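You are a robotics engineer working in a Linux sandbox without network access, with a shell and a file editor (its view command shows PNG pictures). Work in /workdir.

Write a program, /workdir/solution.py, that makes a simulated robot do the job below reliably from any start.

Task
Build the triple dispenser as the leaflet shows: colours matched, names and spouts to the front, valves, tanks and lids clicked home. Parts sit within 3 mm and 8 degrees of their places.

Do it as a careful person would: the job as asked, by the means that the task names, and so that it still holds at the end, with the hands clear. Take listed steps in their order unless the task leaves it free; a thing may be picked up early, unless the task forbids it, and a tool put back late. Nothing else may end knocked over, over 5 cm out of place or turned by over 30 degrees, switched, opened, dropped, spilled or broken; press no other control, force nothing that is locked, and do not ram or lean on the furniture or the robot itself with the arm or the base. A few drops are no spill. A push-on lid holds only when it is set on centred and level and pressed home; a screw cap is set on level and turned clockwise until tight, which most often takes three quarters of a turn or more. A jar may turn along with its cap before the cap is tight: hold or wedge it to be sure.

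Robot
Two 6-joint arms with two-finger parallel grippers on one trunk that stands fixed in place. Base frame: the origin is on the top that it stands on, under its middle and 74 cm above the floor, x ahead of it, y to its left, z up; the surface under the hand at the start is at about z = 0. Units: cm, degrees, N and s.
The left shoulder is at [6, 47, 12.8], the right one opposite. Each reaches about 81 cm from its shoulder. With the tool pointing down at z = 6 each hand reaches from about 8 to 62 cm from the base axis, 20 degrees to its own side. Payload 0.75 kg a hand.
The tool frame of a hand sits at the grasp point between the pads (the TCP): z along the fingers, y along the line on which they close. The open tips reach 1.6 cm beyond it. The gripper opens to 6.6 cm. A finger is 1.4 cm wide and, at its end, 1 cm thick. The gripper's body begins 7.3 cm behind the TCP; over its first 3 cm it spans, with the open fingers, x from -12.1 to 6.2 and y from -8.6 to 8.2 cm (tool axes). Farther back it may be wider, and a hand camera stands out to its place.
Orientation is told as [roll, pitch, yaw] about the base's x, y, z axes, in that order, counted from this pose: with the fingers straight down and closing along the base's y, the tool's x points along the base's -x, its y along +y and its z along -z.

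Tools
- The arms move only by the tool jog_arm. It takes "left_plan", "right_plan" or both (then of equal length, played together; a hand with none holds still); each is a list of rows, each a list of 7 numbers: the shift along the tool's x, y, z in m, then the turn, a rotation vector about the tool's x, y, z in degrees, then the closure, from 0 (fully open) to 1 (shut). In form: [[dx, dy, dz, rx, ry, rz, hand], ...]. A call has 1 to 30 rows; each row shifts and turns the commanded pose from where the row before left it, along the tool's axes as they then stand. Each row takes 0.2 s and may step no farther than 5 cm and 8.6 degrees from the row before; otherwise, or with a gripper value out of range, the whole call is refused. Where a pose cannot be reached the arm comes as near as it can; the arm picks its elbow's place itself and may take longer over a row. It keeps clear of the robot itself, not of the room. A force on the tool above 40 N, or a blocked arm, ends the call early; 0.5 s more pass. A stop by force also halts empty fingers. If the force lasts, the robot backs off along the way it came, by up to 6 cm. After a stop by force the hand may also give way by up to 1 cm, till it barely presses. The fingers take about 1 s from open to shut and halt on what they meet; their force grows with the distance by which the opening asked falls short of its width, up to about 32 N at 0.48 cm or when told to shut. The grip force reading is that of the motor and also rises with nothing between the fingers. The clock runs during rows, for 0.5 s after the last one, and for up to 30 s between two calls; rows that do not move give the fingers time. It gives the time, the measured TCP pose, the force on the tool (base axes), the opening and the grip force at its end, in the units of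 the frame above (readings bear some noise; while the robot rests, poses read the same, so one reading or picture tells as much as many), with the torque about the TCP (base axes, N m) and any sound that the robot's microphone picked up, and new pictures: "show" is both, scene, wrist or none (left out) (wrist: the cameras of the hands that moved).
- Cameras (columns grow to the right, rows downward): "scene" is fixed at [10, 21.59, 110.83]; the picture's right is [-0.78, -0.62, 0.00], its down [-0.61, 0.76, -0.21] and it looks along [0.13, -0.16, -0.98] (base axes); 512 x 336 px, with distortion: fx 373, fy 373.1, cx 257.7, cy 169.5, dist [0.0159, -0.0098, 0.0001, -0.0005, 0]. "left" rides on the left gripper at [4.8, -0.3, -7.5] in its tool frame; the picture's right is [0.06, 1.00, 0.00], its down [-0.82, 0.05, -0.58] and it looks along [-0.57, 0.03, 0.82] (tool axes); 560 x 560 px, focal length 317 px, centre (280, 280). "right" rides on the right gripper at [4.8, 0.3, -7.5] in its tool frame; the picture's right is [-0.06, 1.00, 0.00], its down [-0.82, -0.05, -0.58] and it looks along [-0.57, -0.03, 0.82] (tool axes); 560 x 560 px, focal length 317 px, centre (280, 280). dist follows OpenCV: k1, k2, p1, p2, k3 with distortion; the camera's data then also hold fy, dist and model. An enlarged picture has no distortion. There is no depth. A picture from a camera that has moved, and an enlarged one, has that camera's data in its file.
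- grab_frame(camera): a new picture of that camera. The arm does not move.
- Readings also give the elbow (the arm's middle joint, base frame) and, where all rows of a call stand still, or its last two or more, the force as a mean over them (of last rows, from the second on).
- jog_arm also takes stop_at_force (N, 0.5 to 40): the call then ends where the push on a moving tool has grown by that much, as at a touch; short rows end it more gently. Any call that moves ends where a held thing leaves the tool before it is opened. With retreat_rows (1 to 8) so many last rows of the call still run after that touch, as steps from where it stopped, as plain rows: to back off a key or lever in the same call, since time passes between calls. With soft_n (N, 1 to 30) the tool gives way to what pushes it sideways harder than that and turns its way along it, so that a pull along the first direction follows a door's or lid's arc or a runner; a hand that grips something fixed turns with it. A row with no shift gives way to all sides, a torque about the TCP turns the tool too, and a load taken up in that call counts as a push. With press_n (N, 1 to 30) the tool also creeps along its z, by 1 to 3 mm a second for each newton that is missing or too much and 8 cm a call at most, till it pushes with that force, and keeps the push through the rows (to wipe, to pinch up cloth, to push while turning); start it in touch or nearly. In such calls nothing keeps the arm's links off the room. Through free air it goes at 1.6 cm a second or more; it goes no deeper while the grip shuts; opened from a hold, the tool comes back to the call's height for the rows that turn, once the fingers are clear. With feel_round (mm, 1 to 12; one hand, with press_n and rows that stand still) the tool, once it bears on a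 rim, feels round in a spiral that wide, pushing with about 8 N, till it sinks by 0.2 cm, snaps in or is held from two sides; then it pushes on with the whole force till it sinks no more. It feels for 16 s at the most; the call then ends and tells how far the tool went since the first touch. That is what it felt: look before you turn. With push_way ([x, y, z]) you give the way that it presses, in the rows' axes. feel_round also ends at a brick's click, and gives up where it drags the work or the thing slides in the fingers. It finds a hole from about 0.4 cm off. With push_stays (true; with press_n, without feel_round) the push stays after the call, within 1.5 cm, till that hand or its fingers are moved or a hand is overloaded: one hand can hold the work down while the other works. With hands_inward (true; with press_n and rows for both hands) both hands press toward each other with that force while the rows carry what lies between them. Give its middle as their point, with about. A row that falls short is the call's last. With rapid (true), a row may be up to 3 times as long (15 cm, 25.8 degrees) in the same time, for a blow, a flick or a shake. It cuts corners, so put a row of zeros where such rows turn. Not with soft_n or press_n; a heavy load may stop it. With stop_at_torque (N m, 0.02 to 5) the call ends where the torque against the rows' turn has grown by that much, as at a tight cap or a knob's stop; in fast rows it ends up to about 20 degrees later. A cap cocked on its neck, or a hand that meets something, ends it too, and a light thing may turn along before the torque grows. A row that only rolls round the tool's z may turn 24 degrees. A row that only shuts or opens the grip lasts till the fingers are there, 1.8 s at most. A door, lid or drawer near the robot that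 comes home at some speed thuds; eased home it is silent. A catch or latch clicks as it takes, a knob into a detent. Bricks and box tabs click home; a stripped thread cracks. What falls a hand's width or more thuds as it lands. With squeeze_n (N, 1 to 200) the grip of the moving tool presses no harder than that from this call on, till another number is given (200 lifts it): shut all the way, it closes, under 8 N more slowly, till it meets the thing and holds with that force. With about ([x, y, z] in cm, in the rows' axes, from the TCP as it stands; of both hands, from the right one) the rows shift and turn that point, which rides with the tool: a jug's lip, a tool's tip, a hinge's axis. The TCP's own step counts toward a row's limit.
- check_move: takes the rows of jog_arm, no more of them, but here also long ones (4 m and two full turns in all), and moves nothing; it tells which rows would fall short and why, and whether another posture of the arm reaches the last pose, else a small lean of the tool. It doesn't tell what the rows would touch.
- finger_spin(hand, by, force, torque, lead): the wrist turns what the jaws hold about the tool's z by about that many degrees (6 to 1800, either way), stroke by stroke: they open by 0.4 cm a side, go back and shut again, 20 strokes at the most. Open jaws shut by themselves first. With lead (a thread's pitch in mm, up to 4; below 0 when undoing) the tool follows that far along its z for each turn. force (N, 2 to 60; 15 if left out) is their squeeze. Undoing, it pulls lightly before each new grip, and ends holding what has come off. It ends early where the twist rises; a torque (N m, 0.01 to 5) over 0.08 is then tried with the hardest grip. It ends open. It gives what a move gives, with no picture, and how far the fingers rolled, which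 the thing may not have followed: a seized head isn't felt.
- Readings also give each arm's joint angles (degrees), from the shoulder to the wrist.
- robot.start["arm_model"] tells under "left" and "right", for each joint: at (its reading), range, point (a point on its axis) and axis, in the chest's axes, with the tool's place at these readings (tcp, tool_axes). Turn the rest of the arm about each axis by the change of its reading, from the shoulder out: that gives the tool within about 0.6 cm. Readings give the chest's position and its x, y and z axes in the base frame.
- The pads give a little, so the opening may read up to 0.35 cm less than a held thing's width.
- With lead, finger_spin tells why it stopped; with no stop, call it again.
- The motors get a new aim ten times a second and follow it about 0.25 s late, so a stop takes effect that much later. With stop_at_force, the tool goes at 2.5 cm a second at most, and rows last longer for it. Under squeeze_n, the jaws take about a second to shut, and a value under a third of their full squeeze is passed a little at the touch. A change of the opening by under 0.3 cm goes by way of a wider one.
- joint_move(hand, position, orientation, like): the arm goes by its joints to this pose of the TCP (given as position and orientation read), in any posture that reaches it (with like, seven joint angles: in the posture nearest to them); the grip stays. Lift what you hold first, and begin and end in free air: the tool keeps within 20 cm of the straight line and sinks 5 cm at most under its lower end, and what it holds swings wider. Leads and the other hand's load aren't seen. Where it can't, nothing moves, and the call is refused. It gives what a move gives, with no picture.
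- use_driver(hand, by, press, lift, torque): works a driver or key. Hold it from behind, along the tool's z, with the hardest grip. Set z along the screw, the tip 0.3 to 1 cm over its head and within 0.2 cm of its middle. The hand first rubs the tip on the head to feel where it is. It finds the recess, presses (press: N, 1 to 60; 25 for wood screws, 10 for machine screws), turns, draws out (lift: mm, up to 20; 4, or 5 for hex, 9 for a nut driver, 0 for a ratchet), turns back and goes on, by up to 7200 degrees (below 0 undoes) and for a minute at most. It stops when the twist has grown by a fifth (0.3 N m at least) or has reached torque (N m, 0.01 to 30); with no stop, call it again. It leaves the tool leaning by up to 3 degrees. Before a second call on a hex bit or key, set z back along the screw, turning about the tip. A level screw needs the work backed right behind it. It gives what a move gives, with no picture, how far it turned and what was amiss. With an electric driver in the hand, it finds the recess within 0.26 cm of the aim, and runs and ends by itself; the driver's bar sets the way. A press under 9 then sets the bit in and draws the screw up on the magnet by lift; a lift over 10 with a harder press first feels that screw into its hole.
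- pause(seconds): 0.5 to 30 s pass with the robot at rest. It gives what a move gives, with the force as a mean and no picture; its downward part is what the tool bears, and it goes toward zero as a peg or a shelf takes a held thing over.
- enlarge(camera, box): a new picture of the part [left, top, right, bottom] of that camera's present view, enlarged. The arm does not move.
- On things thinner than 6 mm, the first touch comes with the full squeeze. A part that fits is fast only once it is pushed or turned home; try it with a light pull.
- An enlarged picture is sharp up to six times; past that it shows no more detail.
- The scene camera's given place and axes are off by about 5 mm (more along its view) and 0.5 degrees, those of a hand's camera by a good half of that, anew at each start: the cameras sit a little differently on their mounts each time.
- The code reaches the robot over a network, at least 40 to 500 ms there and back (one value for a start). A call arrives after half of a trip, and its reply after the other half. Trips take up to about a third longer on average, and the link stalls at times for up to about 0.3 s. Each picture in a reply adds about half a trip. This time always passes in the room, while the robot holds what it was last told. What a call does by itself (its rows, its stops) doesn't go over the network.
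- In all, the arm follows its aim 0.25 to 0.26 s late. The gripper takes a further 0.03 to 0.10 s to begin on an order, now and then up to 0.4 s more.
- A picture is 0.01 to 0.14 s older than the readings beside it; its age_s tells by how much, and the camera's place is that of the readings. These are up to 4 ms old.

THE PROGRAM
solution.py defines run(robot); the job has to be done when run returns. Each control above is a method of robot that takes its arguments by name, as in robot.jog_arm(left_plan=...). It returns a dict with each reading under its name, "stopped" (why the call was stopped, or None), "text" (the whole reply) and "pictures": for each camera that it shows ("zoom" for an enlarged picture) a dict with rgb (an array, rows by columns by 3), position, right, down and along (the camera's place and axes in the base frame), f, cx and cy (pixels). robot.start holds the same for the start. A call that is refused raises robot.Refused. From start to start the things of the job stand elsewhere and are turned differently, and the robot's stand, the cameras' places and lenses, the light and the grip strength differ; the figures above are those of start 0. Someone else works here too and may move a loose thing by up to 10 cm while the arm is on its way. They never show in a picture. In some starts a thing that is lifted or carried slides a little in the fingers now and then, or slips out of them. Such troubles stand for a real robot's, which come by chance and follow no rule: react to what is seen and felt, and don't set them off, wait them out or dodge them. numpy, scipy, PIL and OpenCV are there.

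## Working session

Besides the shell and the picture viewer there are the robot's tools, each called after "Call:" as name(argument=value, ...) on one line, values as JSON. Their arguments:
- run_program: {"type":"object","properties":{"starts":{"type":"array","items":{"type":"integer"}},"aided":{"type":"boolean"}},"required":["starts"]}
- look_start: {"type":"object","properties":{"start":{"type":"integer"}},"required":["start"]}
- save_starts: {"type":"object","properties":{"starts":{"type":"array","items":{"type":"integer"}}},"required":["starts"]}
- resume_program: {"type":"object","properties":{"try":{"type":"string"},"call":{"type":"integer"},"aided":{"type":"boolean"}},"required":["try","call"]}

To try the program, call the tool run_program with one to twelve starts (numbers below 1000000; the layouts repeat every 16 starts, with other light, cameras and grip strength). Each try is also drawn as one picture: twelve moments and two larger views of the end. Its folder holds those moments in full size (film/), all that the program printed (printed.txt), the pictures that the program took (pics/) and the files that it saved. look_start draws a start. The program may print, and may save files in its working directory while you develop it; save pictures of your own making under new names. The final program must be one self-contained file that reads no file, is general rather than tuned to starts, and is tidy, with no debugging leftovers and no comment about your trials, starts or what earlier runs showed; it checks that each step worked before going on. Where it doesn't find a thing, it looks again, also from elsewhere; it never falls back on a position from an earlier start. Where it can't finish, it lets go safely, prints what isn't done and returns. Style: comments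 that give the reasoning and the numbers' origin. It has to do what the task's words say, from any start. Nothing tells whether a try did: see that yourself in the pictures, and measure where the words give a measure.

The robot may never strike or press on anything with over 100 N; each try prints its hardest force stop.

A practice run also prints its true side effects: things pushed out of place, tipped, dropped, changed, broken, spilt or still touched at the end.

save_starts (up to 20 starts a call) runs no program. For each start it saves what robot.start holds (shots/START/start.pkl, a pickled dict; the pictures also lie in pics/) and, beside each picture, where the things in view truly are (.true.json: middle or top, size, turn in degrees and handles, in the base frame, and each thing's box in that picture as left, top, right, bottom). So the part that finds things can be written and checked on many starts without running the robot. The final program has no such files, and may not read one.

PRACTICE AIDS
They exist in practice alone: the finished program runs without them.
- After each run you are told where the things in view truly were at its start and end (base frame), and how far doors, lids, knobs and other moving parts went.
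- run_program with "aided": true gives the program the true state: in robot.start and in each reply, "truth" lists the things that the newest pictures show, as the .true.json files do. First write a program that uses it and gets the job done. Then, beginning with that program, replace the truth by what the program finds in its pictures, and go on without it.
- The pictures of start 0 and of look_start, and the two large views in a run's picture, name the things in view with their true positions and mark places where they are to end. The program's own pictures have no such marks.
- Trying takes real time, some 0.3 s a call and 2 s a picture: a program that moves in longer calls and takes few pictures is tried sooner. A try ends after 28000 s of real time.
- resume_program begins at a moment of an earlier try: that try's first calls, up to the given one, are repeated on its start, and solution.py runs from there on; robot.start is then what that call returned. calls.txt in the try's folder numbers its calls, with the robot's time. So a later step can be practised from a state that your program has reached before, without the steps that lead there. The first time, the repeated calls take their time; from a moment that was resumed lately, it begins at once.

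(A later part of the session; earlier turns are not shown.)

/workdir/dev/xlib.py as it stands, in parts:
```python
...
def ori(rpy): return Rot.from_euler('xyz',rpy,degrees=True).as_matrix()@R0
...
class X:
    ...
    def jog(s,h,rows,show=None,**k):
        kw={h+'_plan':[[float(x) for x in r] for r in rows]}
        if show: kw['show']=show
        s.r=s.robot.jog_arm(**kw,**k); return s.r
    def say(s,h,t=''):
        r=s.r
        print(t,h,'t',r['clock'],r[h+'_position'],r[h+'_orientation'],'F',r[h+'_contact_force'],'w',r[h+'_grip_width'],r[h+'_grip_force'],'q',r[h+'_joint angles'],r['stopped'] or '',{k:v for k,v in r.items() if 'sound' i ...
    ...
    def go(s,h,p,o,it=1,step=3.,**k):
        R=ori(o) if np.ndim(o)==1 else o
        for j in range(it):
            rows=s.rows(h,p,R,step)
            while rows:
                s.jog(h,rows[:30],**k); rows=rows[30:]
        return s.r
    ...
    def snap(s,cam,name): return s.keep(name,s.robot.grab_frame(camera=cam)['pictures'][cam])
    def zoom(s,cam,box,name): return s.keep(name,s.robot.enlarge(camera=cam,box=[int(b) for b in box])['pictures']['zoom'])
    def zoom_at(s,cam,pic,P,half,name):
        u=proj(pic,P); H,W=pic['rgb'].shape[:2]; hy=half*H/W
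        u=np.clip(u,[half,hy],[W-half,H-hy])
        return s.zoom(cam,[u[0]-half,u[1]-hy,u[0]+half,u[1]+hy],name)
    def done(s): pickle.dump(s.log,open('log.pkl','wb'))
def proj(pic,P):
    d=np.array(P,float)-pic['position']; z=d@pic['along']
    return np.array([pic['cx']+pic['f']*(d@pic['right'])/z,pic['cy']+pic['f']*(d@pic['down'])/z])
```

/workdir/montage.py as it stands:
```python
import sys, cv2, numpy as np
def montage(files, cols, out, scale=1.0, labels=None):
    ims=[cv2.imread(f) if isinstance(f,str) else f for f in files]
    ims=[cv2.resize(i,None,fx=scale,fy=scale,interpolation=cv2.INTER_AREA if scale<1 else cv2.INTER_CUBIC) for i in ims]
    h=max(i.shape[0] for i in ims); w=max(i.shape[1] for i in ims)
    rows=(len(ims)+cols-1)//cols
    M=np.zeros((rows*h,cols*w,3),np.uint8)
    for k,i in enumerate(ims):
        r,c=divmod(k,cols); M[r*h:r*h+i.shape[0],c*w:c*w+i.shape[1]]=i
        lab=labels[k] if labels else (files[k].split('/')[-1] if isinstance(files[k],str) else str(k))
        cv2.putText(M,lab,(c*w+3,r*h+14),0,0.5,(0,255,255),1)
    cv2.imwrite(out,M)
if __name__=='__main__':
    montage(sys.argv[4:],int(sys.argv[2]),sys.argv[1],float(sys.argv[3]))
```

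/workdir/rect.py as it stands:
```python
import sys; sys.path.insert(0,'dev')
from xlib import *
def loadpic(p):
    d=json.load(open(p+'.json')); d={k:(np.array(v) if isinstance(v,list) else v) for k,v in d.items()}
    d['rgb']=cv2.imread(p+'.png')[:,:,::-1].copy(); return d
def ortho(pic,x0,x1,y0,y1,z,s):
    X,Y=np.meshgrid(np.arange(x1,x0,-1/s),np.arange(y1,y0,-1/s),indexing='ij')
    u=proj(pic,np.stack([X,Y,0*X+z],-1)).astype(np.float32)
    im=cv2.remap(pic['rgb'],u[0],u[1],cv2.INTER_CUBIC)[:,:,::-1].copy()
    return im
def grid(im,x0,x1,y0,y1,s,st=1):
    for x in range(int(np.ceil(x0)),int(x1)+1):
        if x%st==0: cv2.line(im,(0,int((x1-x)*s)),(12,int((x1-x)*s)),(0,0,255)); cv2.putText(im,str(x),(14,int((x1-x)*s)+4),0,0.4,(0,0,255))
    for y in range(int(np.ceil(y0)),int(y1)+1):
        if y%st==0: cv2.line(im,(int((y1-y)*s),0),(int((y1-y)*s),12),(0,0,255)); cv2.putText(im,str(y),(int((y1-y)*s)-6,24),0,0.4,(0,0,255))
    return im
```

View /workdir/v/b.png

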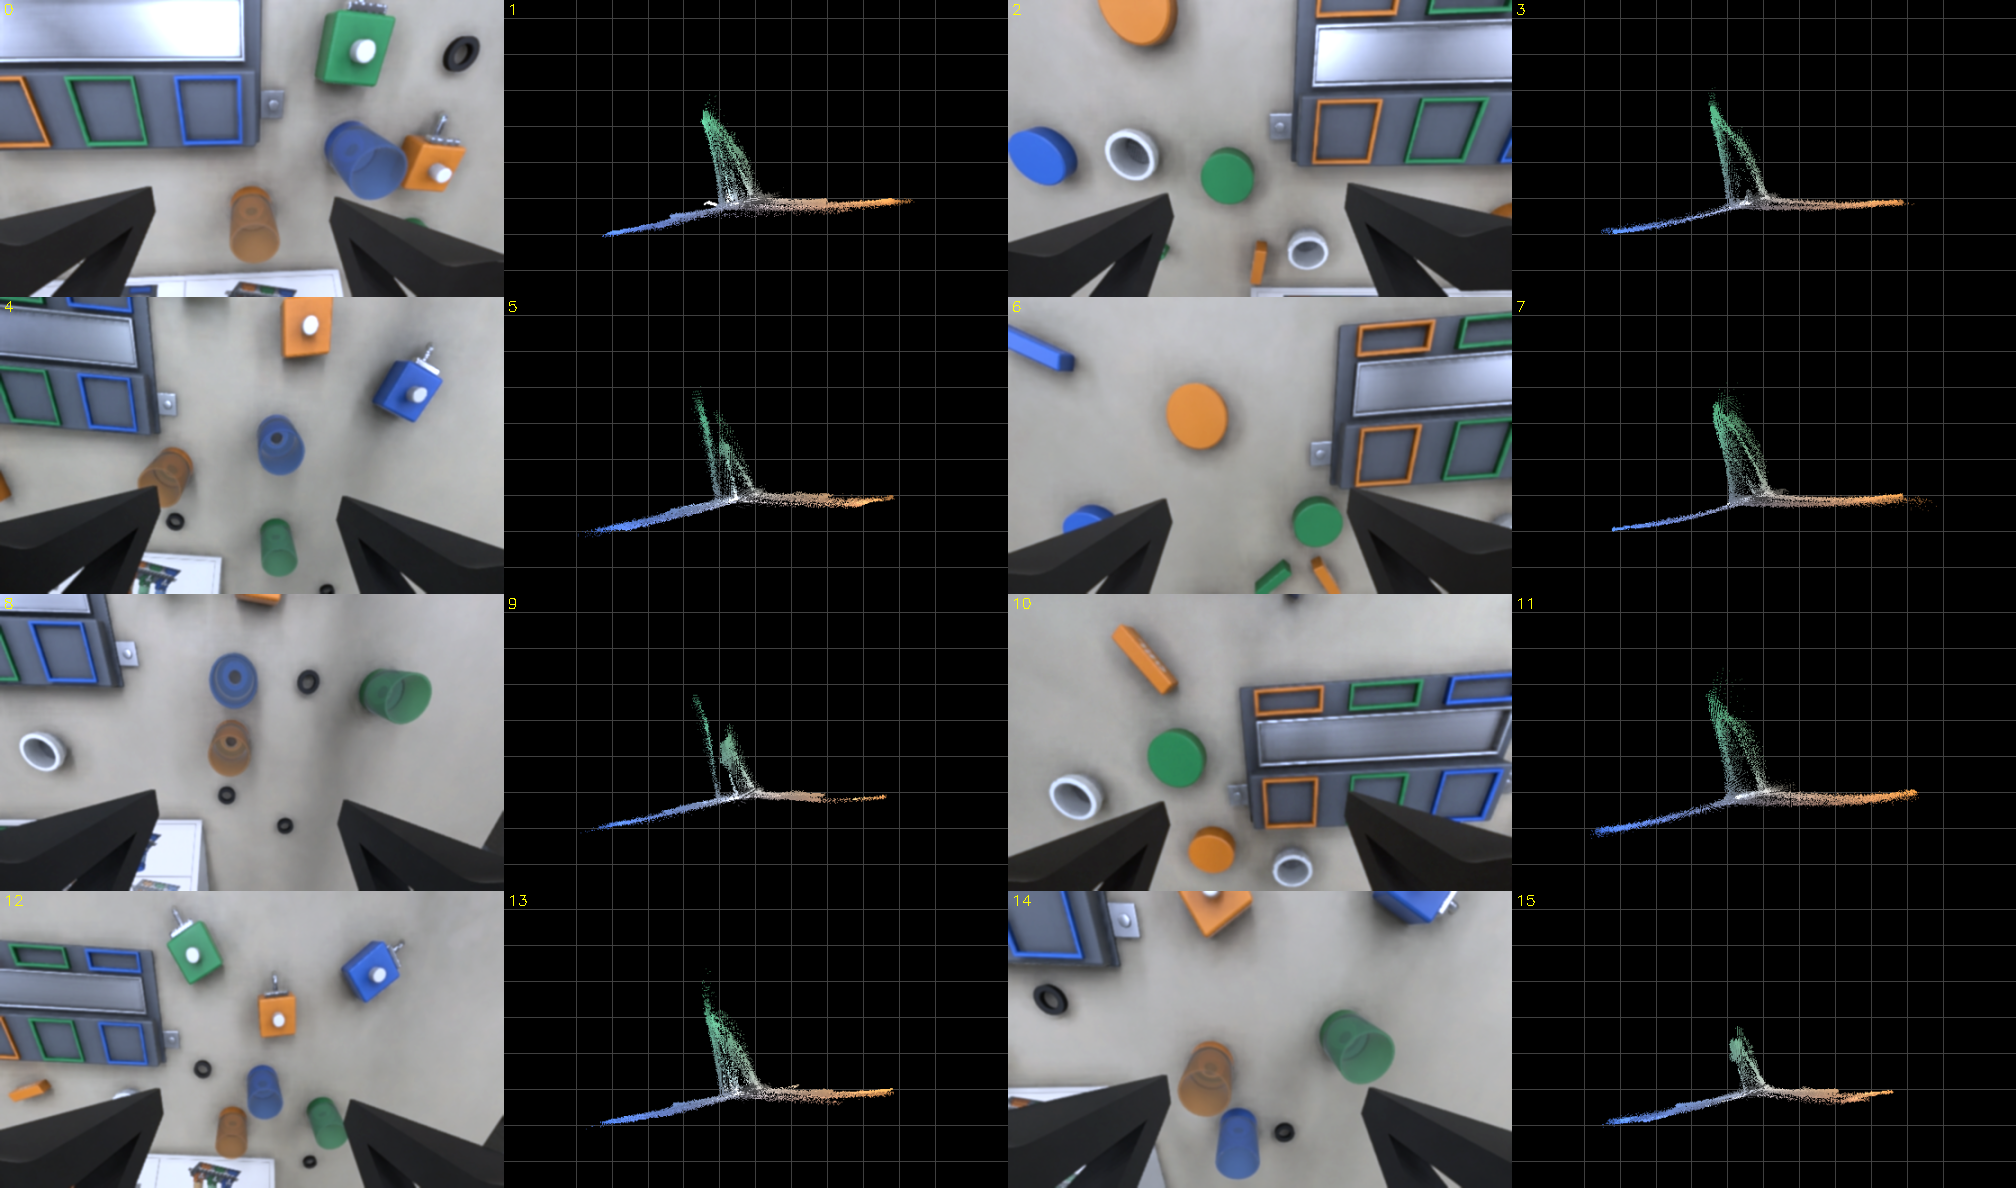

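```bash
cd /workdir; cat > dev/vcore.py <<'E'
import cv2, numpy as np
from scipy.spatial import ConvexHull
from scipy.spatial.transform import Rotation

def rot(v): return Rotation.from_rotvec(np.radians(v)).as_matrix()
def rotvec(R): return np.degrees(Rotation.from_matrix(R[:3,:3]).as_rotvec())
def frame(p=(0,0,0),R=None):
    T=np.eye(4); T[:3,3]=p
    if R is not None: T[:3,:3]=R
    return T
def inv(T): return frame(-T[:3,:3].T@T[:3,3],T[:3,:3].T)
def apply(T,P): return np.asarray(P,float)@T[:3,:3].T+T[:3,3]
def twist(x): return frame(x[:3],rot(x[3:]))
def untwist(T): return np.r_[T[:3,3],rotvec(T)]

def box(x0,x1,y0,y1,z0,z1,r=0.0):
    c=np.array([x0+x1,y0+y1,z0+z1])/2; h=np.array([x1-x0,y1-y0,z1-z0])/2
    S=np.array([[i,j,k] for i in(-1,1) for j in(-1,1) for k in(-1,1)])
    if r==0: return c+S*h
    D=np.array([[1,0,0],[0,1,0],[0,0,1],[.71,.71,0],[.71,0,.71],[0,.71,.71]])
    return np.concatenate([c+S*(h-r+r*d) for d in D])
def lathe(*prof,n=48):
    a=np.arange(n)*2*np.pi/n
    return np.concatenate([np.c_[r*np.cos(a),r*np.sin(a),np.full(n,z)] for r,z in prof])
class Solid:
    def __init__(s,V,colour):
        s.V=V; s.colour=colour; s.planes=np.unique(np.round(ConvexHull(V).equations,5),axis=0)

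def table_colour(rgb):
    p=rgb[::4,::4].reshape(-1,3).astype(float)+1; p=p[p.sum(1)>200]
    c=np.log(p[:,[0,2]]/p[:,[1]]); m=np.median(c,0)
    for r in (0.15,0.08,0.05,0.05):
        k=np.linalg.norm(c-m,axis=1)<r; m=np.median(c[k],0)
    return np.median(p[k],0)
def likeness(n,colour):
    m=n.mean(-1); u=(n[...,0]-n[...,2])*.707/(m+.08); v=(2*n[...,1]-n[...,0]-n[...,2])*.408/(m+.08)
    if colour=='orange': return np.clip(u/.45,-.1,1)
    if colour=='green': return np.clip(v/.35,-.1,1)
    if colour=='blue': return np.clip((-u-.1-np.maximum(v,0))/.5,-.1,1)
    if colour=='black': return np.clip((.6-m)/.35,0,1)
    if colour=='white': return np.clip((n.min(-1)-.9)/.4,0,1)
class View:
    def __init__(s,pic,white):
        s.img=(pic['rgb']/white).astype(np.float32); s.f=pic['f']; s.c=np.array([pic['cx'],pic['cy']])-.5
        U,_,Vt=np.linalg.svd(np.c_[pic['right'],pic['down'],pic['along']]); s.T=frame(pic['position'],U@Vt)
        s.size=np.array(s.img.shape[1::-1])
    def pix(s,P): return s.c+s.f*P[...,:2]/np.maximum(P[...,2:],.5)
    def ray(s,u): return np.concatenate([(u-s.c)/s.f,np.ones(u.shape[:-1]+(1,))],-1)
    def at(s,u):
        sh=u.shape[:-1]; u=u.reshape(sh[0],-1,2).astype(np.float32)
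        return cv2.remap(s.img,u[...,0],u[...,1],cv2.INTER_LINEAR,borderMode=cv2.BORDER_REPLICATE).reshape(sh+(3,))
def cast(view,scene,u):
    """scene: list of (solid, T cam<-solid). returns index of first hit"""
    d=view.ray(u); best=np.full(len(u),np.inf); who=np.full(len(u),-1)
    for k,(s,T) in enumerate(scene):
        Q=apply(T,s.V); p=view.pix(Q)
        near=np.flatnonzero(((u>=p.min(0)-1)&(u<=p.max(0)+1)).all(1)) if Q[:,2].min()>.5 else np.arange(len(u))
        if not len(near): continue
        N=s.planes[:,:3]@T[:3,:3].T; o=s.planes[:,3]-N@T[:3,3]
        den=d[near]@N.T; t=-o/np.where(abs(den)<1e-9,1e-9,den)
        t0=np.where(den<0,t,0).max(1); t1=np.where(den>=0,t,np.inf).min(1)
        hit=(t0<t1)&(t0<best[near]); best[near[hit]]=t0[hit]; who[near[hit]]=k
    return who,best
def outline(view,s,T,step):
    Q=apply(T,s.V)
    if Q[:,2].min()<1: return None
    p=view.pix(Q); i=cv2.convexHull(p.astype(np.float32),returnPoints=False)[:,0]; j=np.roll(i,-1)
    e=p[j]-p[i]; L=np.linalg.norm(e,axis=1)+1e-9; cum=np.r_[0,np.cumsum(L)]
    a=np.arange(step/2,cum[-1],step); k=np.searchsorted(cum,a)-1; t=((a-cum[k])/L[k])[:,None]
    u=p[i[k]]+t*e[k]; n=e[k][:,::-1]*[1,-1]/L[k,None]
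    n*=np.sign(((u-p.mean(0))*n).sum(1))[:,None]
    zi,zj=Q[i[k],2:],Q[j[k],2:]; t=t*zi/(t*zi+(1-t)*zj)
    ok=((u>4)&(u<view.size-5)).all(1)
    return i[k][ok],j[k][ok],t[ok],u[ok],n[ok]
def find_edges(view,u,n,colour,reach):
    s=np.arange(-reach-4,reach+4.1,.5); tang=n[:,::-1]*[1,-1]
    G=u[:,None,None]+s[None,:,None,None]*n[:,None,None]+np.array([-1.5,0,1.5])[None,None,:,None]*tang[:,None,None]
    c=view.at(G).mean(2); f=likeness(c,colour); N=len(u); I=np.arange(N)
    cs=np.cumsum(f,1); k=np.arange(8,len(s)-8)
    score=(cs[:,k-1]-cs[:,k-6]-cs[:,k+5]+cs[:,k])/5
    b=np.argmax(score*(1-.35*(s[k]/reach)**2),1); q=score[I,b]; k=k[b]
    w=c[I[:,None],k[:,None]+np.arange(-7,8)]
    cin,cout=w[:,1:4].mean(1),w[:,-4:-1].mean(1); d=cin-cout
    g=np.clip(((w[:,3:-3]-cout[:,None])*d[:,None]).sum(2)/((d*d).sum(1)+1e-9)[:,None],0,1)
    off=s[k]+(g.sum(1)-4.5)*.5
    return u+off[:,None]*n,q,cin,cout
E
cat > cal_base.py <<'E'
from rect import *
from vcore import *
from scipy.optimize import least_squares
from montage import montage
log=pickle.load(open('runs/003_start9/log.pkl','rb')); L=[l for l in log if l['name'][0]=='b']
white=np.array([153,148,126.])
names='pitch vo vi vz0 vz1 px plo pli pwo pwi pz0 pz1'.split()
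g=np.array([8.5,2.68,2.38,3.0,3.5,-9.5,3.08,2.78,1.08,.78,.6,1.3])
def geo(g):
    pitch,vo,vi,vz0,vz1,px,plo,pli,pwo,pwi,pz0,pz1=g; out=[]
    for col,y in (('blue',pitch),('green',0),('orange',-pitch)):
        for x,xo,xi,yo,yi,z0,z1 in ((0,vo,vi,vo,vi,vz0,vz1),(px,pwo,pwi,plo,pli,pz0,pz1)):
            out+=[(box(x-xo,x-xi,y-yo,y+yo,z0,z1),col),(box(x+xi,x+xo,y-yo,y+yo,z0,z1),col),(box(x-xo,x+xo,y-yo,y-yi,z0,z1),col),(box(x-xo,x+xo,y+yi,y+yo,z0,z1),col)]
    return out
B=frame([31.9,15.0,0])
views=[View(l['pic'],white) for l in L]
Ts=[inv(v.T)@B for v in views]
def collect(v,T,g,reach):
    S=[Solid(V,c) for V,c in geo(g)]+[Solid(box(-3,3,-12.5,12.5,0,g[3]-.02),'grey')]; scene=[(s,T) for s in S]; out=[]
    cols=np.array([s.colour for s in S]+['none'])
    for k,s in enumerate(S[:-1]):
        o=outline(v,s,T,6)
        if o is None or not len(o[0]): continue
        i,j,t,u,n=o
        a,_=cast(v,scene,u-.7*n); b,_=cast(v,scene,u+3*n); ok=(cols[a]==s.colour)&(cols[b]!=s.colour)
        if not ok.any(): continue
        e,q,ci,co=find_edges(v,u[ok],n[ok],s.colour,reach); good=(q>.3)&(co.mean(1)>.27)
        out+= [(k,ii,jj,tt[0],*ee,*nn) for ii,jj,tt,ee,nn in zip(i[ok][good],j[ok][good],t[ok][good],e[good],n[ok][good])]
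    return np.array(out)
def res(v,T,V,o):
    k,i,j=o[:,:3].astype(int).T; t=o[:,3:4]; P=V[k,i]*(1-t)+V[k,j]*t
    return ((v.pix(apply(T,P))-o[:,4:6])*o[:,6:8]).sum(1)
V=np.array([a for a,_ in geo(g)])
for n,v in enumerate(views):
    for reach in (30,30,20,20,12,8,5):
        o=collect(v,Ts[n],g,reach)
        r=least_squares(lambda x:np.r_[res(v,twist(x)@Ts[n],V,o),x*[3,3,3,1,1,1]],np.zeros(6),loss='soft_l1',f_scale=reach/6)
        Ts[n]=twist(r.x)@Ts[n]
for reach in (6,5,4,3):
    O=[collect(v,T,g,reach) for v,T in zip(views,Ts)]
    def f(x):
        gg=x[:12]; V=np.array([a for a,_ in geo(gg)])
        return np.concatenate([res(v,twist(x[12+6*n:18+6*n])@Ts[n],V,O[n]) for n,v in enumerate(views)]+[[(gg[0]-8.5)*1e3,(gg[10]-.6)*1e3]])
    r=least_squares(f,np.r_[g,np.zeros(6*len(views))],loss='soft_l1',f_scale=.5)
    g=r.x[:12]; Ts=[twist(r.x[12+6*n:18+6*n])@Ts[n] for n in range(len(views))]
    print(dict(zip(names,g.round(3).tolist())),np.median(abs(r.fun)),len(r.fun))
ims=[]
for l,v,T,o in zip(L,views,Ts,O):
    rd=l['read']; H=frame(rd['left_position'],ori(rd['left_orientation']))
    Ht=B@inv(T)@inv(v.T)@H
    print(l['name'],rd['left_joint angles'],'dp',Ht[:3,3]-H[:3,3],'drot world',rotvec(Ht@inv(H)),'tool',rotvec(inv(H)@Ht))
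    im=l['pic']['rgb'][:,:,::-1].copy()
    for e in o: cv2.circle(im,(int(round(e[4])),int(round(e[5]))),1,(0,0,255),-1)
    ims.append(im)
montage(ims[:6],3,'v/a.png')
E
python3 cal_base.py
```

```text
{'pitch': 8.5, 'vo': 2.632, 'vi': 2.38, 'vz0': 2.718, 'vz1': 3.368, 'px': -9.216, 'plo': 3.034, 'pli': 2.773, 'pwo': 1.03, 'pwi': 0.784, 'pz0': 0.6, 'pz1': 1.421} 0.26485312337149086 4576
{'pitch': 8.5, 'vo': 2.63, 'vi': 2.381, 'vz0': 2.703, 'vz1': 3.357, 'px': -9.207, 'plo': 3.035, 'pli': 2.769, 'pwo': 1.036, 'pwi': 0.779, 'pz0': 0.6, 'pz1': 1.404} 0.2650321602211875 4590
{'pitch': 8.5, 'vo': 2.63, 'vi': 2.382, 'vz0': 2.702, 'vz1': 3.357, 'px': -9.206, 'plo': 3.034, 'pli': 2.77, 'pwo': 1.036, 'pwi': 0.779, 'pz0': 0.6, 'pz1': 1.405} 0.269461620725059 4584
{'pitch': 8.5, 'vo': 2.629, 'vi': 2.383, 'vz0': 2.701, 'vz1': 3.359, 'px': -9.206, 'plo': 3.033, 'pli': 2.771, 'pwo': 1.036, 'pwi': 0.781, 'pz0': 0.6, 'pz1': 1.409} 0.2726195858076651 4579
b0 [55.3, 6.1, 0.0, 92.3, 0.1, 81.6, 55.3] dp [ 1.11 -0.31 -0.46] drot world [ 1.36 -1.94 -1.97] tool [-1.36 -1.94  1.97]
b1 [55.6, 8.5, 0.0, 100.3, 0.0, 70.9, 55.4] dp [ 1.01 -0.36 -0.37] drot world [ 1.31 -1.87 -2.49] tool [-1.3  -1.86  2.5 ]
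b2 [60.6, 19.8, 0.0, 83.7, 0.1, 76.8, 15.2] dp [ 0.67 -0.54 -0.4 ] drot world [ 1.07 -1.93 -2.23] tool [-2.13 -0.59  2.22]
b3 [55.4, 8.4, 0.0, 100.2, 0.0, 71.4, -34.7] dp [ 0.45 -0.33 -0.4 ] drot world [ 1.12 -1.54 -2.44] tool [-1.54  1.12  2.44]
b4 [55.4, 8.2, 0.0, 100.4, -0.1, 71.2, -94.7] dp [ 0.42  0.01 -0.38] drot world [ 1.26 -1.22 -2.53] tool [0.48 1.67 2.54]
b5 [55.6, 8.2, 0.0, 99.8, 0.0, 71.4, -4.5] dp [ 0.64 -0.4  -0.42] drot world [ 0.97 -1.76 -2.46] tool [-1.98 -0.04  2.49]
b6 [55.4, 8.6, 0.0, 99.8, 0.2, 71.4, 100.5] dp [ 1.04 -0.11 -0.4 ] drot world [ 1.52 -2.17 -2.52] tool [ 0.46 -2.6   2.53]
b7 [55.5, 8.9, 0.0, 100.0, -0.1, 71.5, 145.7] dp [ 0.99  0.11 -0.38] drot world [ 1.76 -1.66 -2.45] tool [ 1.68 -1.76  2.44]
b8 [71.4, 1.8, 0.0, 114.7, -16.6, 59.5, 78.7] dp [ 1.   -0.68 -0.03] drot world [ 0.73 -2.33 -2.9 ] tool [ 0.03 -2.32  2.99]
b9 [46.2, 17.9, 0.0, 82.7, 18.3, 97.1, 45.6] dp [ 0.74 -0.17 -0.86] drot world [ 1.46 -1.59 -1.91] tool [-2.14 -1.59  1.1 ]
```

View /workdir/v/a.png

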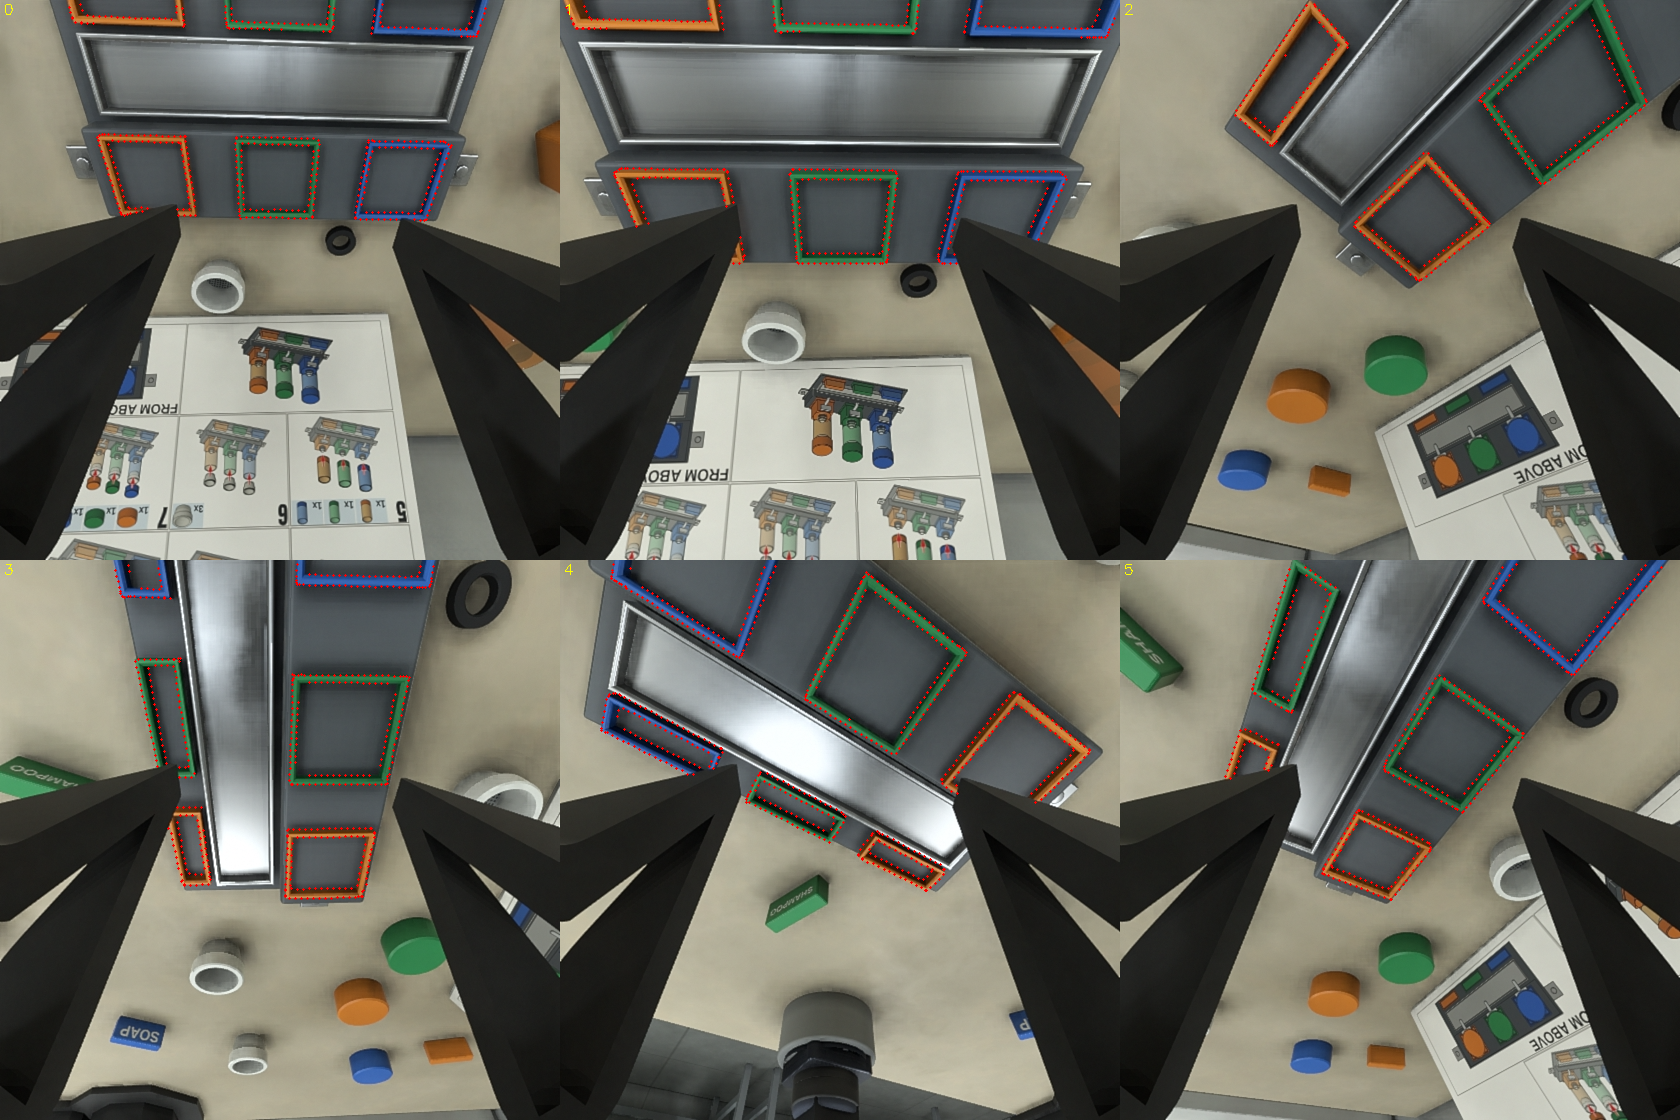

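```bash
cd /workdir; cat > dev/e2.py <<'E'
def run(robot):
    x=X(robot)
    x.go('right',[25,-14,14],[0,0,0],2)
    x.go('left',[28,20,22],[0,0,-90]); x.go('left',[25,10,20],[0,-55,-90],2); x.say('left')
    for k,yaw in enumerate([0,45,90,135,180,200]):
        x.go('right',[25,-14,14],[0,0,yaw],2); x.say('right'); x.snap('left','g%d'%k)
    x.go('right',[25,-14,14],[0,0,90]); x.go('right',[25,-14,14],[0,0,0],2)
    x.grip['right']=1; x.jog('right',[[0]*6+[1]]); x.snap('left','g6')
    x.go('right',[25,-14,14],[0,0,90],2); x.snap('left','g7')
    x.go('right',[25,-14,14],[0,0,0])
    x.go('right',[22,-16,6],[0,0,90])
    x.go('right',[18,-10,8],[0,0,0])
    for k,g in enumerate([0,.2,.4,.6,.8,1]):
        x.grip['right']=g; x.jog('right',[[0]*6+[g]]*2); x.say('right'); x.snap('right','f%d'%k)
    x.zoom('right',[200,160,360,320],'fz')
    x.grip['right']=0
    x.go('right',[25,-24,15],[0,0,0])
    x.go('right',[25,-14,5],[0,-45,-90],2); pic=x.snap('right','s1'); x.zoom_at('right',pic,[25,-24.3,1.5],70,'s1z')
    x.go('right',[30,-24,15],[0,0,0])
    x.go('right',[32,-30.6,5],[0,-45,0],2); pic=x.snap('right','l1'); x.zoom_at('right',pic,[41.5,-30.6,1.2],70,'l1z')
    x.go('right',[30,-35,22],[0,0,0])
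    h='left'
    x.go(h,[30,20,22],[0,0,-90]); x.go(h,[30,25,22],[0,0,0])
    x.go(h,[33,30,14],[0,-20,0]); x.snap(h,'lf')
    x.go(h,[36,42,14],[0,-30,45],2);  pic=x.snap(h,'t1'); x.zoom_at(h,pic,[40.4,49.9,4],110,'t1z')
    x.go(h,[32,30,18],[0,0,0])
    x.go(h,[37.8,20.8,7],[0,0,0],2);  pic=x.snap(h,'r1'); x.zoom_at(h,pic,[37.8,20.8,.5],60,'r1z')
    x.go(h,[31,15,8],[0,0,0],2);  pic=x.snap(h,'k1'); x.zoom_at(h,pic,[34.3,17.4,3],50,'k1z')
    x.go(h,[25,25,16],[0,0,0])
    x.go(h,[18,26,7],[0,-40,90],2);  pic=x.snap(h,'v1'); x.zoom_at(h,pic,[17.6,36,2.6],90,'v1z')
    x.done()
E
cat dev/xlib.py dev/e2.py > solution.py
```

```text
(no output)
```

Call:
run_program(starts=[9])

```text
start 9: the program ran to its end; ended at 109 s after 80 calls; force stops 0; side effects: none; picture: runs/004_start9/film.png
truly, at the start (base frame, cm): name plate middle [12.8, -19.1, 1.2], turned 150.0 degrees; rubber seal middle [25.1, 43.2, 0.5], turned -89.0 degrees; strainer middle [23.0, -6.3, 1.5], turned 94.0 degrees; name plate middle [14.9, 11.2, 1.2], turned 158.0 degrees; rubber seal middle [37.8, 20.8, 0.5], turned -171.0 degrees; strainer middle [25.0, -24.3, 1.5], turned 62.0 degrees; name plate middle [51.0, -26.4, 1.2], turned 9.0 degrees; rubber seal middle [53.1, 44.7, 0.5], turned -74.0 degrees; strainer middle [42.0, 10.0, 1.5], turned -102.0 degrees; dosing valve middle [28.5, 54.3, 2.6], turned 157.0 degrees; dispenser tank middle [52.1, 38.6, 4.0], turned -4.0 degrees; tank lid middle [41.5, -30.6, 1.2], turned -176.0 degrees; dosing valve middle [17.6, 36.0, 2.6], turned -80.0 degrees; dispenser tank middle [40.4, 49.9, 4.0], turned -109.0 degrees; tank lid middle [41.0, -4.8, 1.2], turned -107.0 degrees; dosing valve middle [28.2, 36.2, 2.6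], turned -57.0 degrees
truly, at the end (base frame, cm): name plate middle [12.8, -19.1, 1.2], turned 150.0 degrees; rubber seal middle [25.1, 43.2, 0.5], turned -89.0 degrees; strainer middle [23.0, -6.3, 1.5], turned 94.0 degrees; name plate middle [14.9, 11.2, 1.2], turned 158.0 degrees; rubber seal middle [37.8, 20.8, 0.5], turned -171.0 degrees; strainer middle [25.0, -24.3, 1.5], turned 62.0 degrees; name plate middle [51.0, -26.4, 1.2], turned 9.0 degrees; rubber seal middle [53.1, 44.7, 0.5], turned -74.0 degrees; strainer middle [42.0, 10.0, 1.5], turned -102.0 degrees; dosing valve middle [28.5, 54.3, 2.6], turned 157.0 degrees; dispenser tank middle [52.1, 38.6, 4.0], turned -4.0 degrees; tank lid middle [41.5, -30.6, 1.2], turned -176.0 degrees; dosing valve middle [17.6, 36.0, 2.6], turned -80.0 degrees; dispenser tank middle [40.4, 49.9, 4.0], turned -109.0 degrees; tank lid middle [41.0, -4.8, 1.2], turned -107.0 degrees; dosing valve middle [28.2, 36.2, 2.6], turned -57.0 degrees
 left t 10.8 [25.05, 9.81, 19.49] [-1.1, -54.8, -89.1] F [4.6, -4.3, -0.1] w 6.57 0.1 q [47.4, -9.3, 0.0, 123.7, 63.4, 38.5, -84.9]  
 right t 12.6 [25.0, -13.96, 13.71] [-0.1, 0.2, 0.0] F [0.9, 2.6, 1.6] w 6.6 0.1 q [60.0, 6.6, 0.0, 99.4, 0.2, 74.3, 59.9]  
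 right t 16.1 [24.91, -14.23, 13.68] [-0.2, 0.9, 45.0] F [1.4, 0.9, -1.7] w 6.6 0.1 q [60.0, 6.5, 0.0, 99.5, 0.1, 74.9, 14.9]  
 right t 19.5 [24.97, -14.01, 13.75] [0.0, 0.2, 90.2] F [0.8, 0.0, -3.5] w 6.6 0.2 q [60.1, 6.5, 0.0, 99.5, -0.1, 74.3, -30.0]  
 right t 22.9 [25.0, -13.89, 14.19] [-0.2, -0.2, 135.1] F [2.6, 4.5, -0.9] w 6.6 0.1 q [60.1, 6.2, 0.0, 99.0, 0.1, 74.7, -75.1]  
 right t 26.3 [25.12, -14.02, 14.18] [-0.3, 0.3, -179.9] F [1.7, 1.0, -1.7] w 6.6 0.1 q [60.0, 6.0, 0.0, 99.2, -0.2, 74.4, -120.1]  
 right t 28.9 [24.98, -13.97, 14.21] [-0.2, 0.2, -159.3] F [0.7, 1.7, 1.0] w 6.6 0.1 q [60.1, 5.9, 0.0, 99.2, 0.0, 74.5, -140.6]  
 right t 55.9 [17.83, -10.42, 7.52] [-0.7, 0.2, 0.3] F [-1.6, -4.8, 0.1] w 6.62 0.1 q [72.1, 11.7, 0.0, 105.0, 0.0, 64.0, 71.7]  
 right t 57.5 [17.87, -10.4, 7.53] [-0.7, 0.0, 0.3] F [-1.4, -3.3, 0.1] w 5.28 0.1 q [72.1, 11.7, 0.0, 104.9, -0.2, 64.0, 71.8]  
 right t 59.2 [17.8, -10.34, 7.53] [-0.6, 0.3, 0.3] F [-0.4, -1.0, 0.7] w 4.01 0.0 q [72.1, 11.8, 0.0, 104.9, 0.2, 64.0, 71.6]  
 right t 60.8 [17.84, -10.34, 7.53] [-0.7, 0.2, 0.4] F [-0.6, -3.9, 0.5] w 2.58 0.2 q [72.1, 11.8, 0.0, 104.9, 0.0, 64.0, 71.7]  
 right t 62.5 [17.89, -10.31, 7.54] [-0.7, 0.0, 0.4] F [-0.7, -3.5, 0.3] w 1.31 0.1 q [72.2, 11.8, 0.0, 104.8, -0.2, 64.0, 71.8]  
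 right t 64.1 [17.84, -10.33, 7.55] [-0.8, 0.2, 0.3] F [-1.4, -4.6, -1.3] w 0.03 25.4 q [72.2, 11.8, 0.0, 104.8, -0.1, 64.2, 71.8]
```

```bash
cd /workdir/runs/004_start9; python3 ../../montage.py ../../v/a.png 4 0.88 g?.png f0.png f3.png f5.png fz.png;  python3 ../../montage.py ../../v/b.png 3 1 ?1z.png
```

```text
(no output)
```

View /workdir/v/a.png

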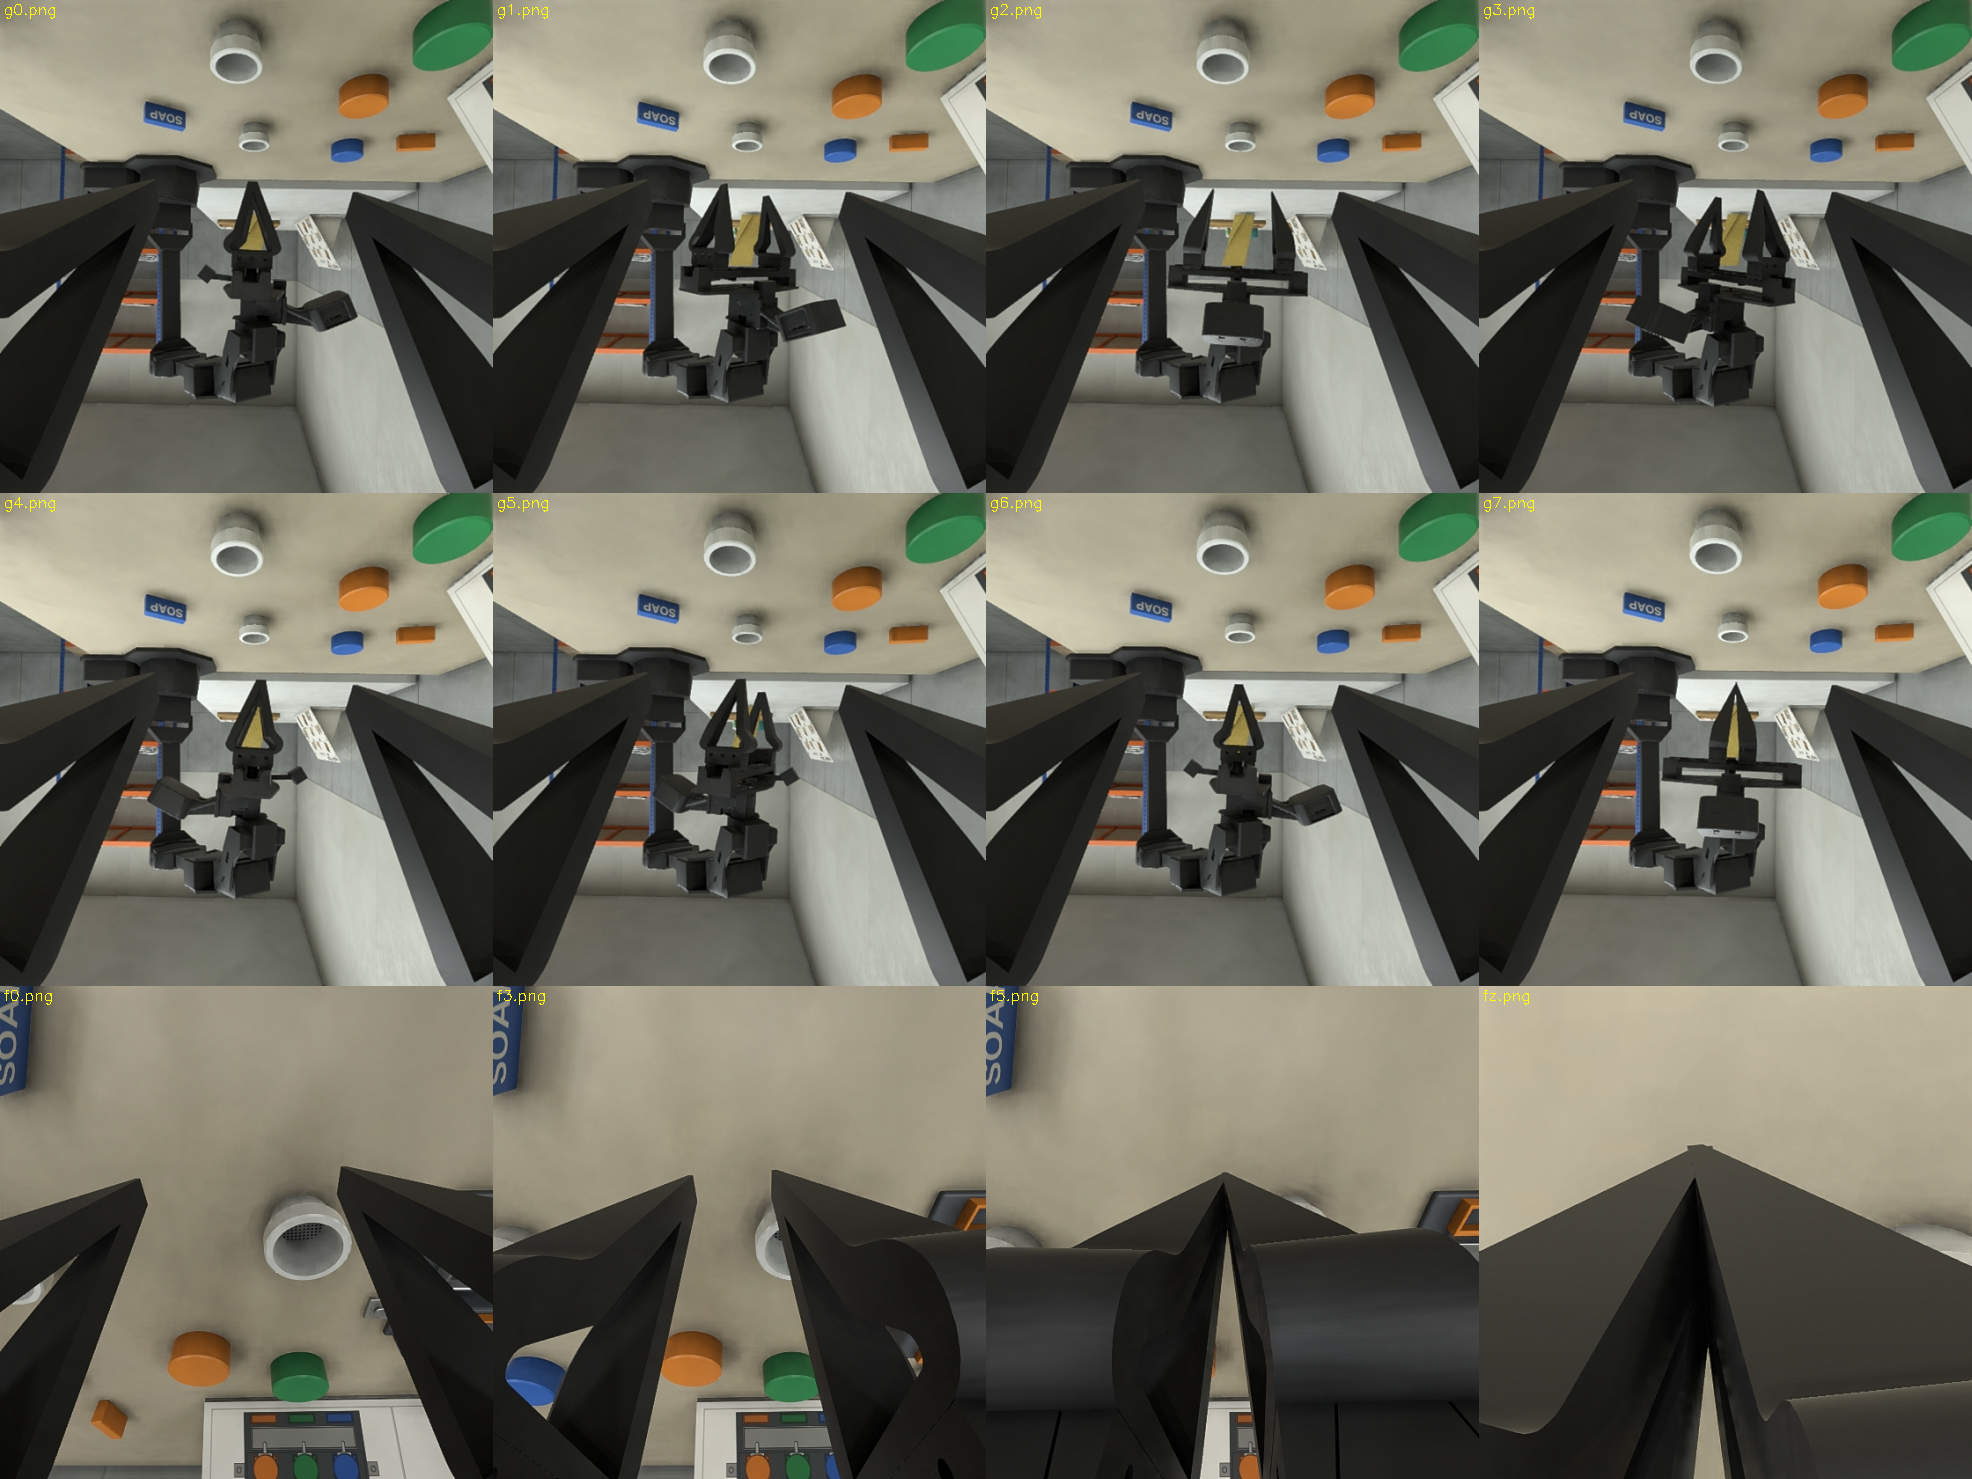

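View /workdir/v/b.png

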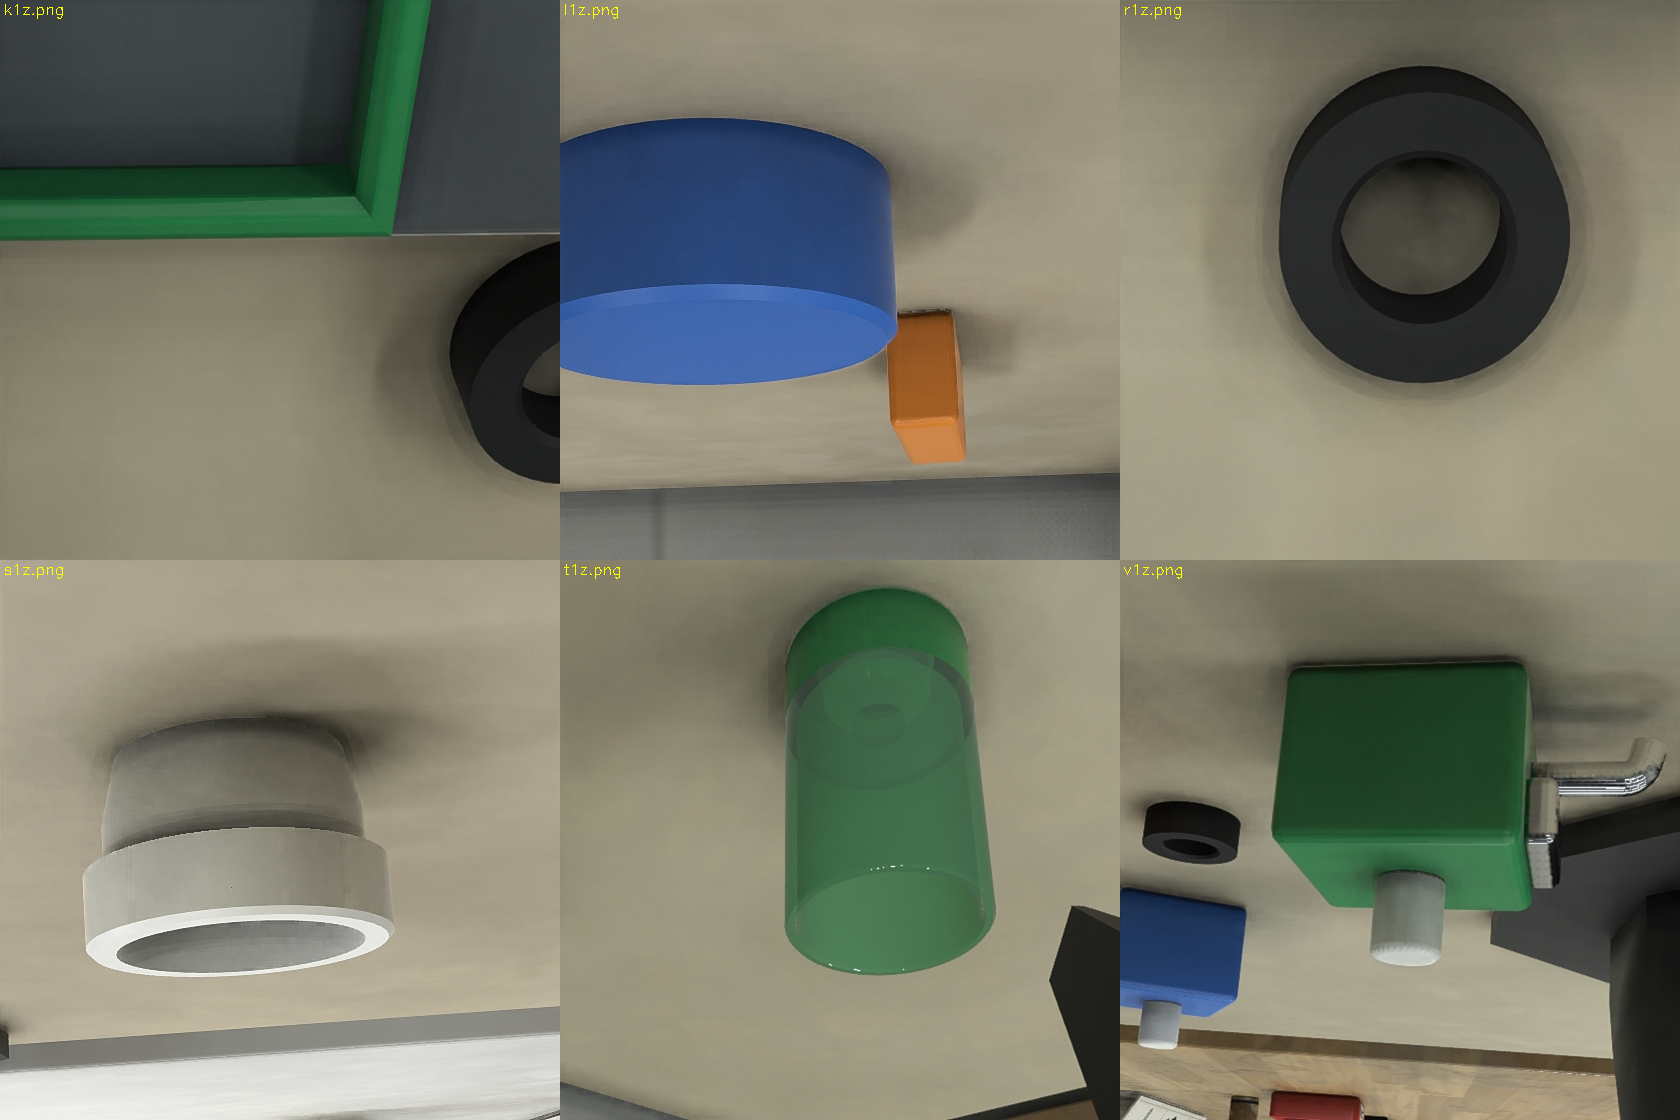

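```bash
cd /workdir; python3 -c "
from rect import *
from vcore import *
from montage import montage
log={l['name']:l for l in pickle.load(open('runs/004_start9/log.pkl','rb'))}
ims=[]
for n,ax in (('g0',0),('g4',0),('g2',1),('g7',1)):
    l=log[n]; rd=l['read']; H=frame(rd['right_position'],ori(rd['right_orientation']))
    s=22
    Z,A=np.meshgrid(np.arange(-26,6,1/s),np.arange(-15,15,1/s),indexing='ij')
    P=np.zeros(Z.shape+(3,)); P[...,ax]=A; P[...,2]=Z
    u=proj(l['pic'],apply(H,P)).astype(np.float32)
    im=cv2.remap(l['pic']['rgb'],u[0],u[1],cv2.INTER_CUBIC)[:,:,::-1]
    im=(255*(im/255.)**.6).astype(np.uint8).copy()
    for z in range(-26,6,2): cv2.line(im,(0,(z+26)*s),(700,(z+26)*s),(0,200,200) if z%10 else (0,0,255)); cv2.putText(im,str(z),(0,(z+26)*s),0,.4,(0,0,255))
    for a in range(-14,15,2): cv2.line(im,((a+15)*s,0),((a+15)*s,800),(0,200,200) if a%10 else (0,0,255)); cv2.putText(im,str(a),((a+15)*s,12),0,.4,(0,0,255))
    ims.append(im)
montage(ims,2,'v/a.png')
"
```

```text
(no output)
```

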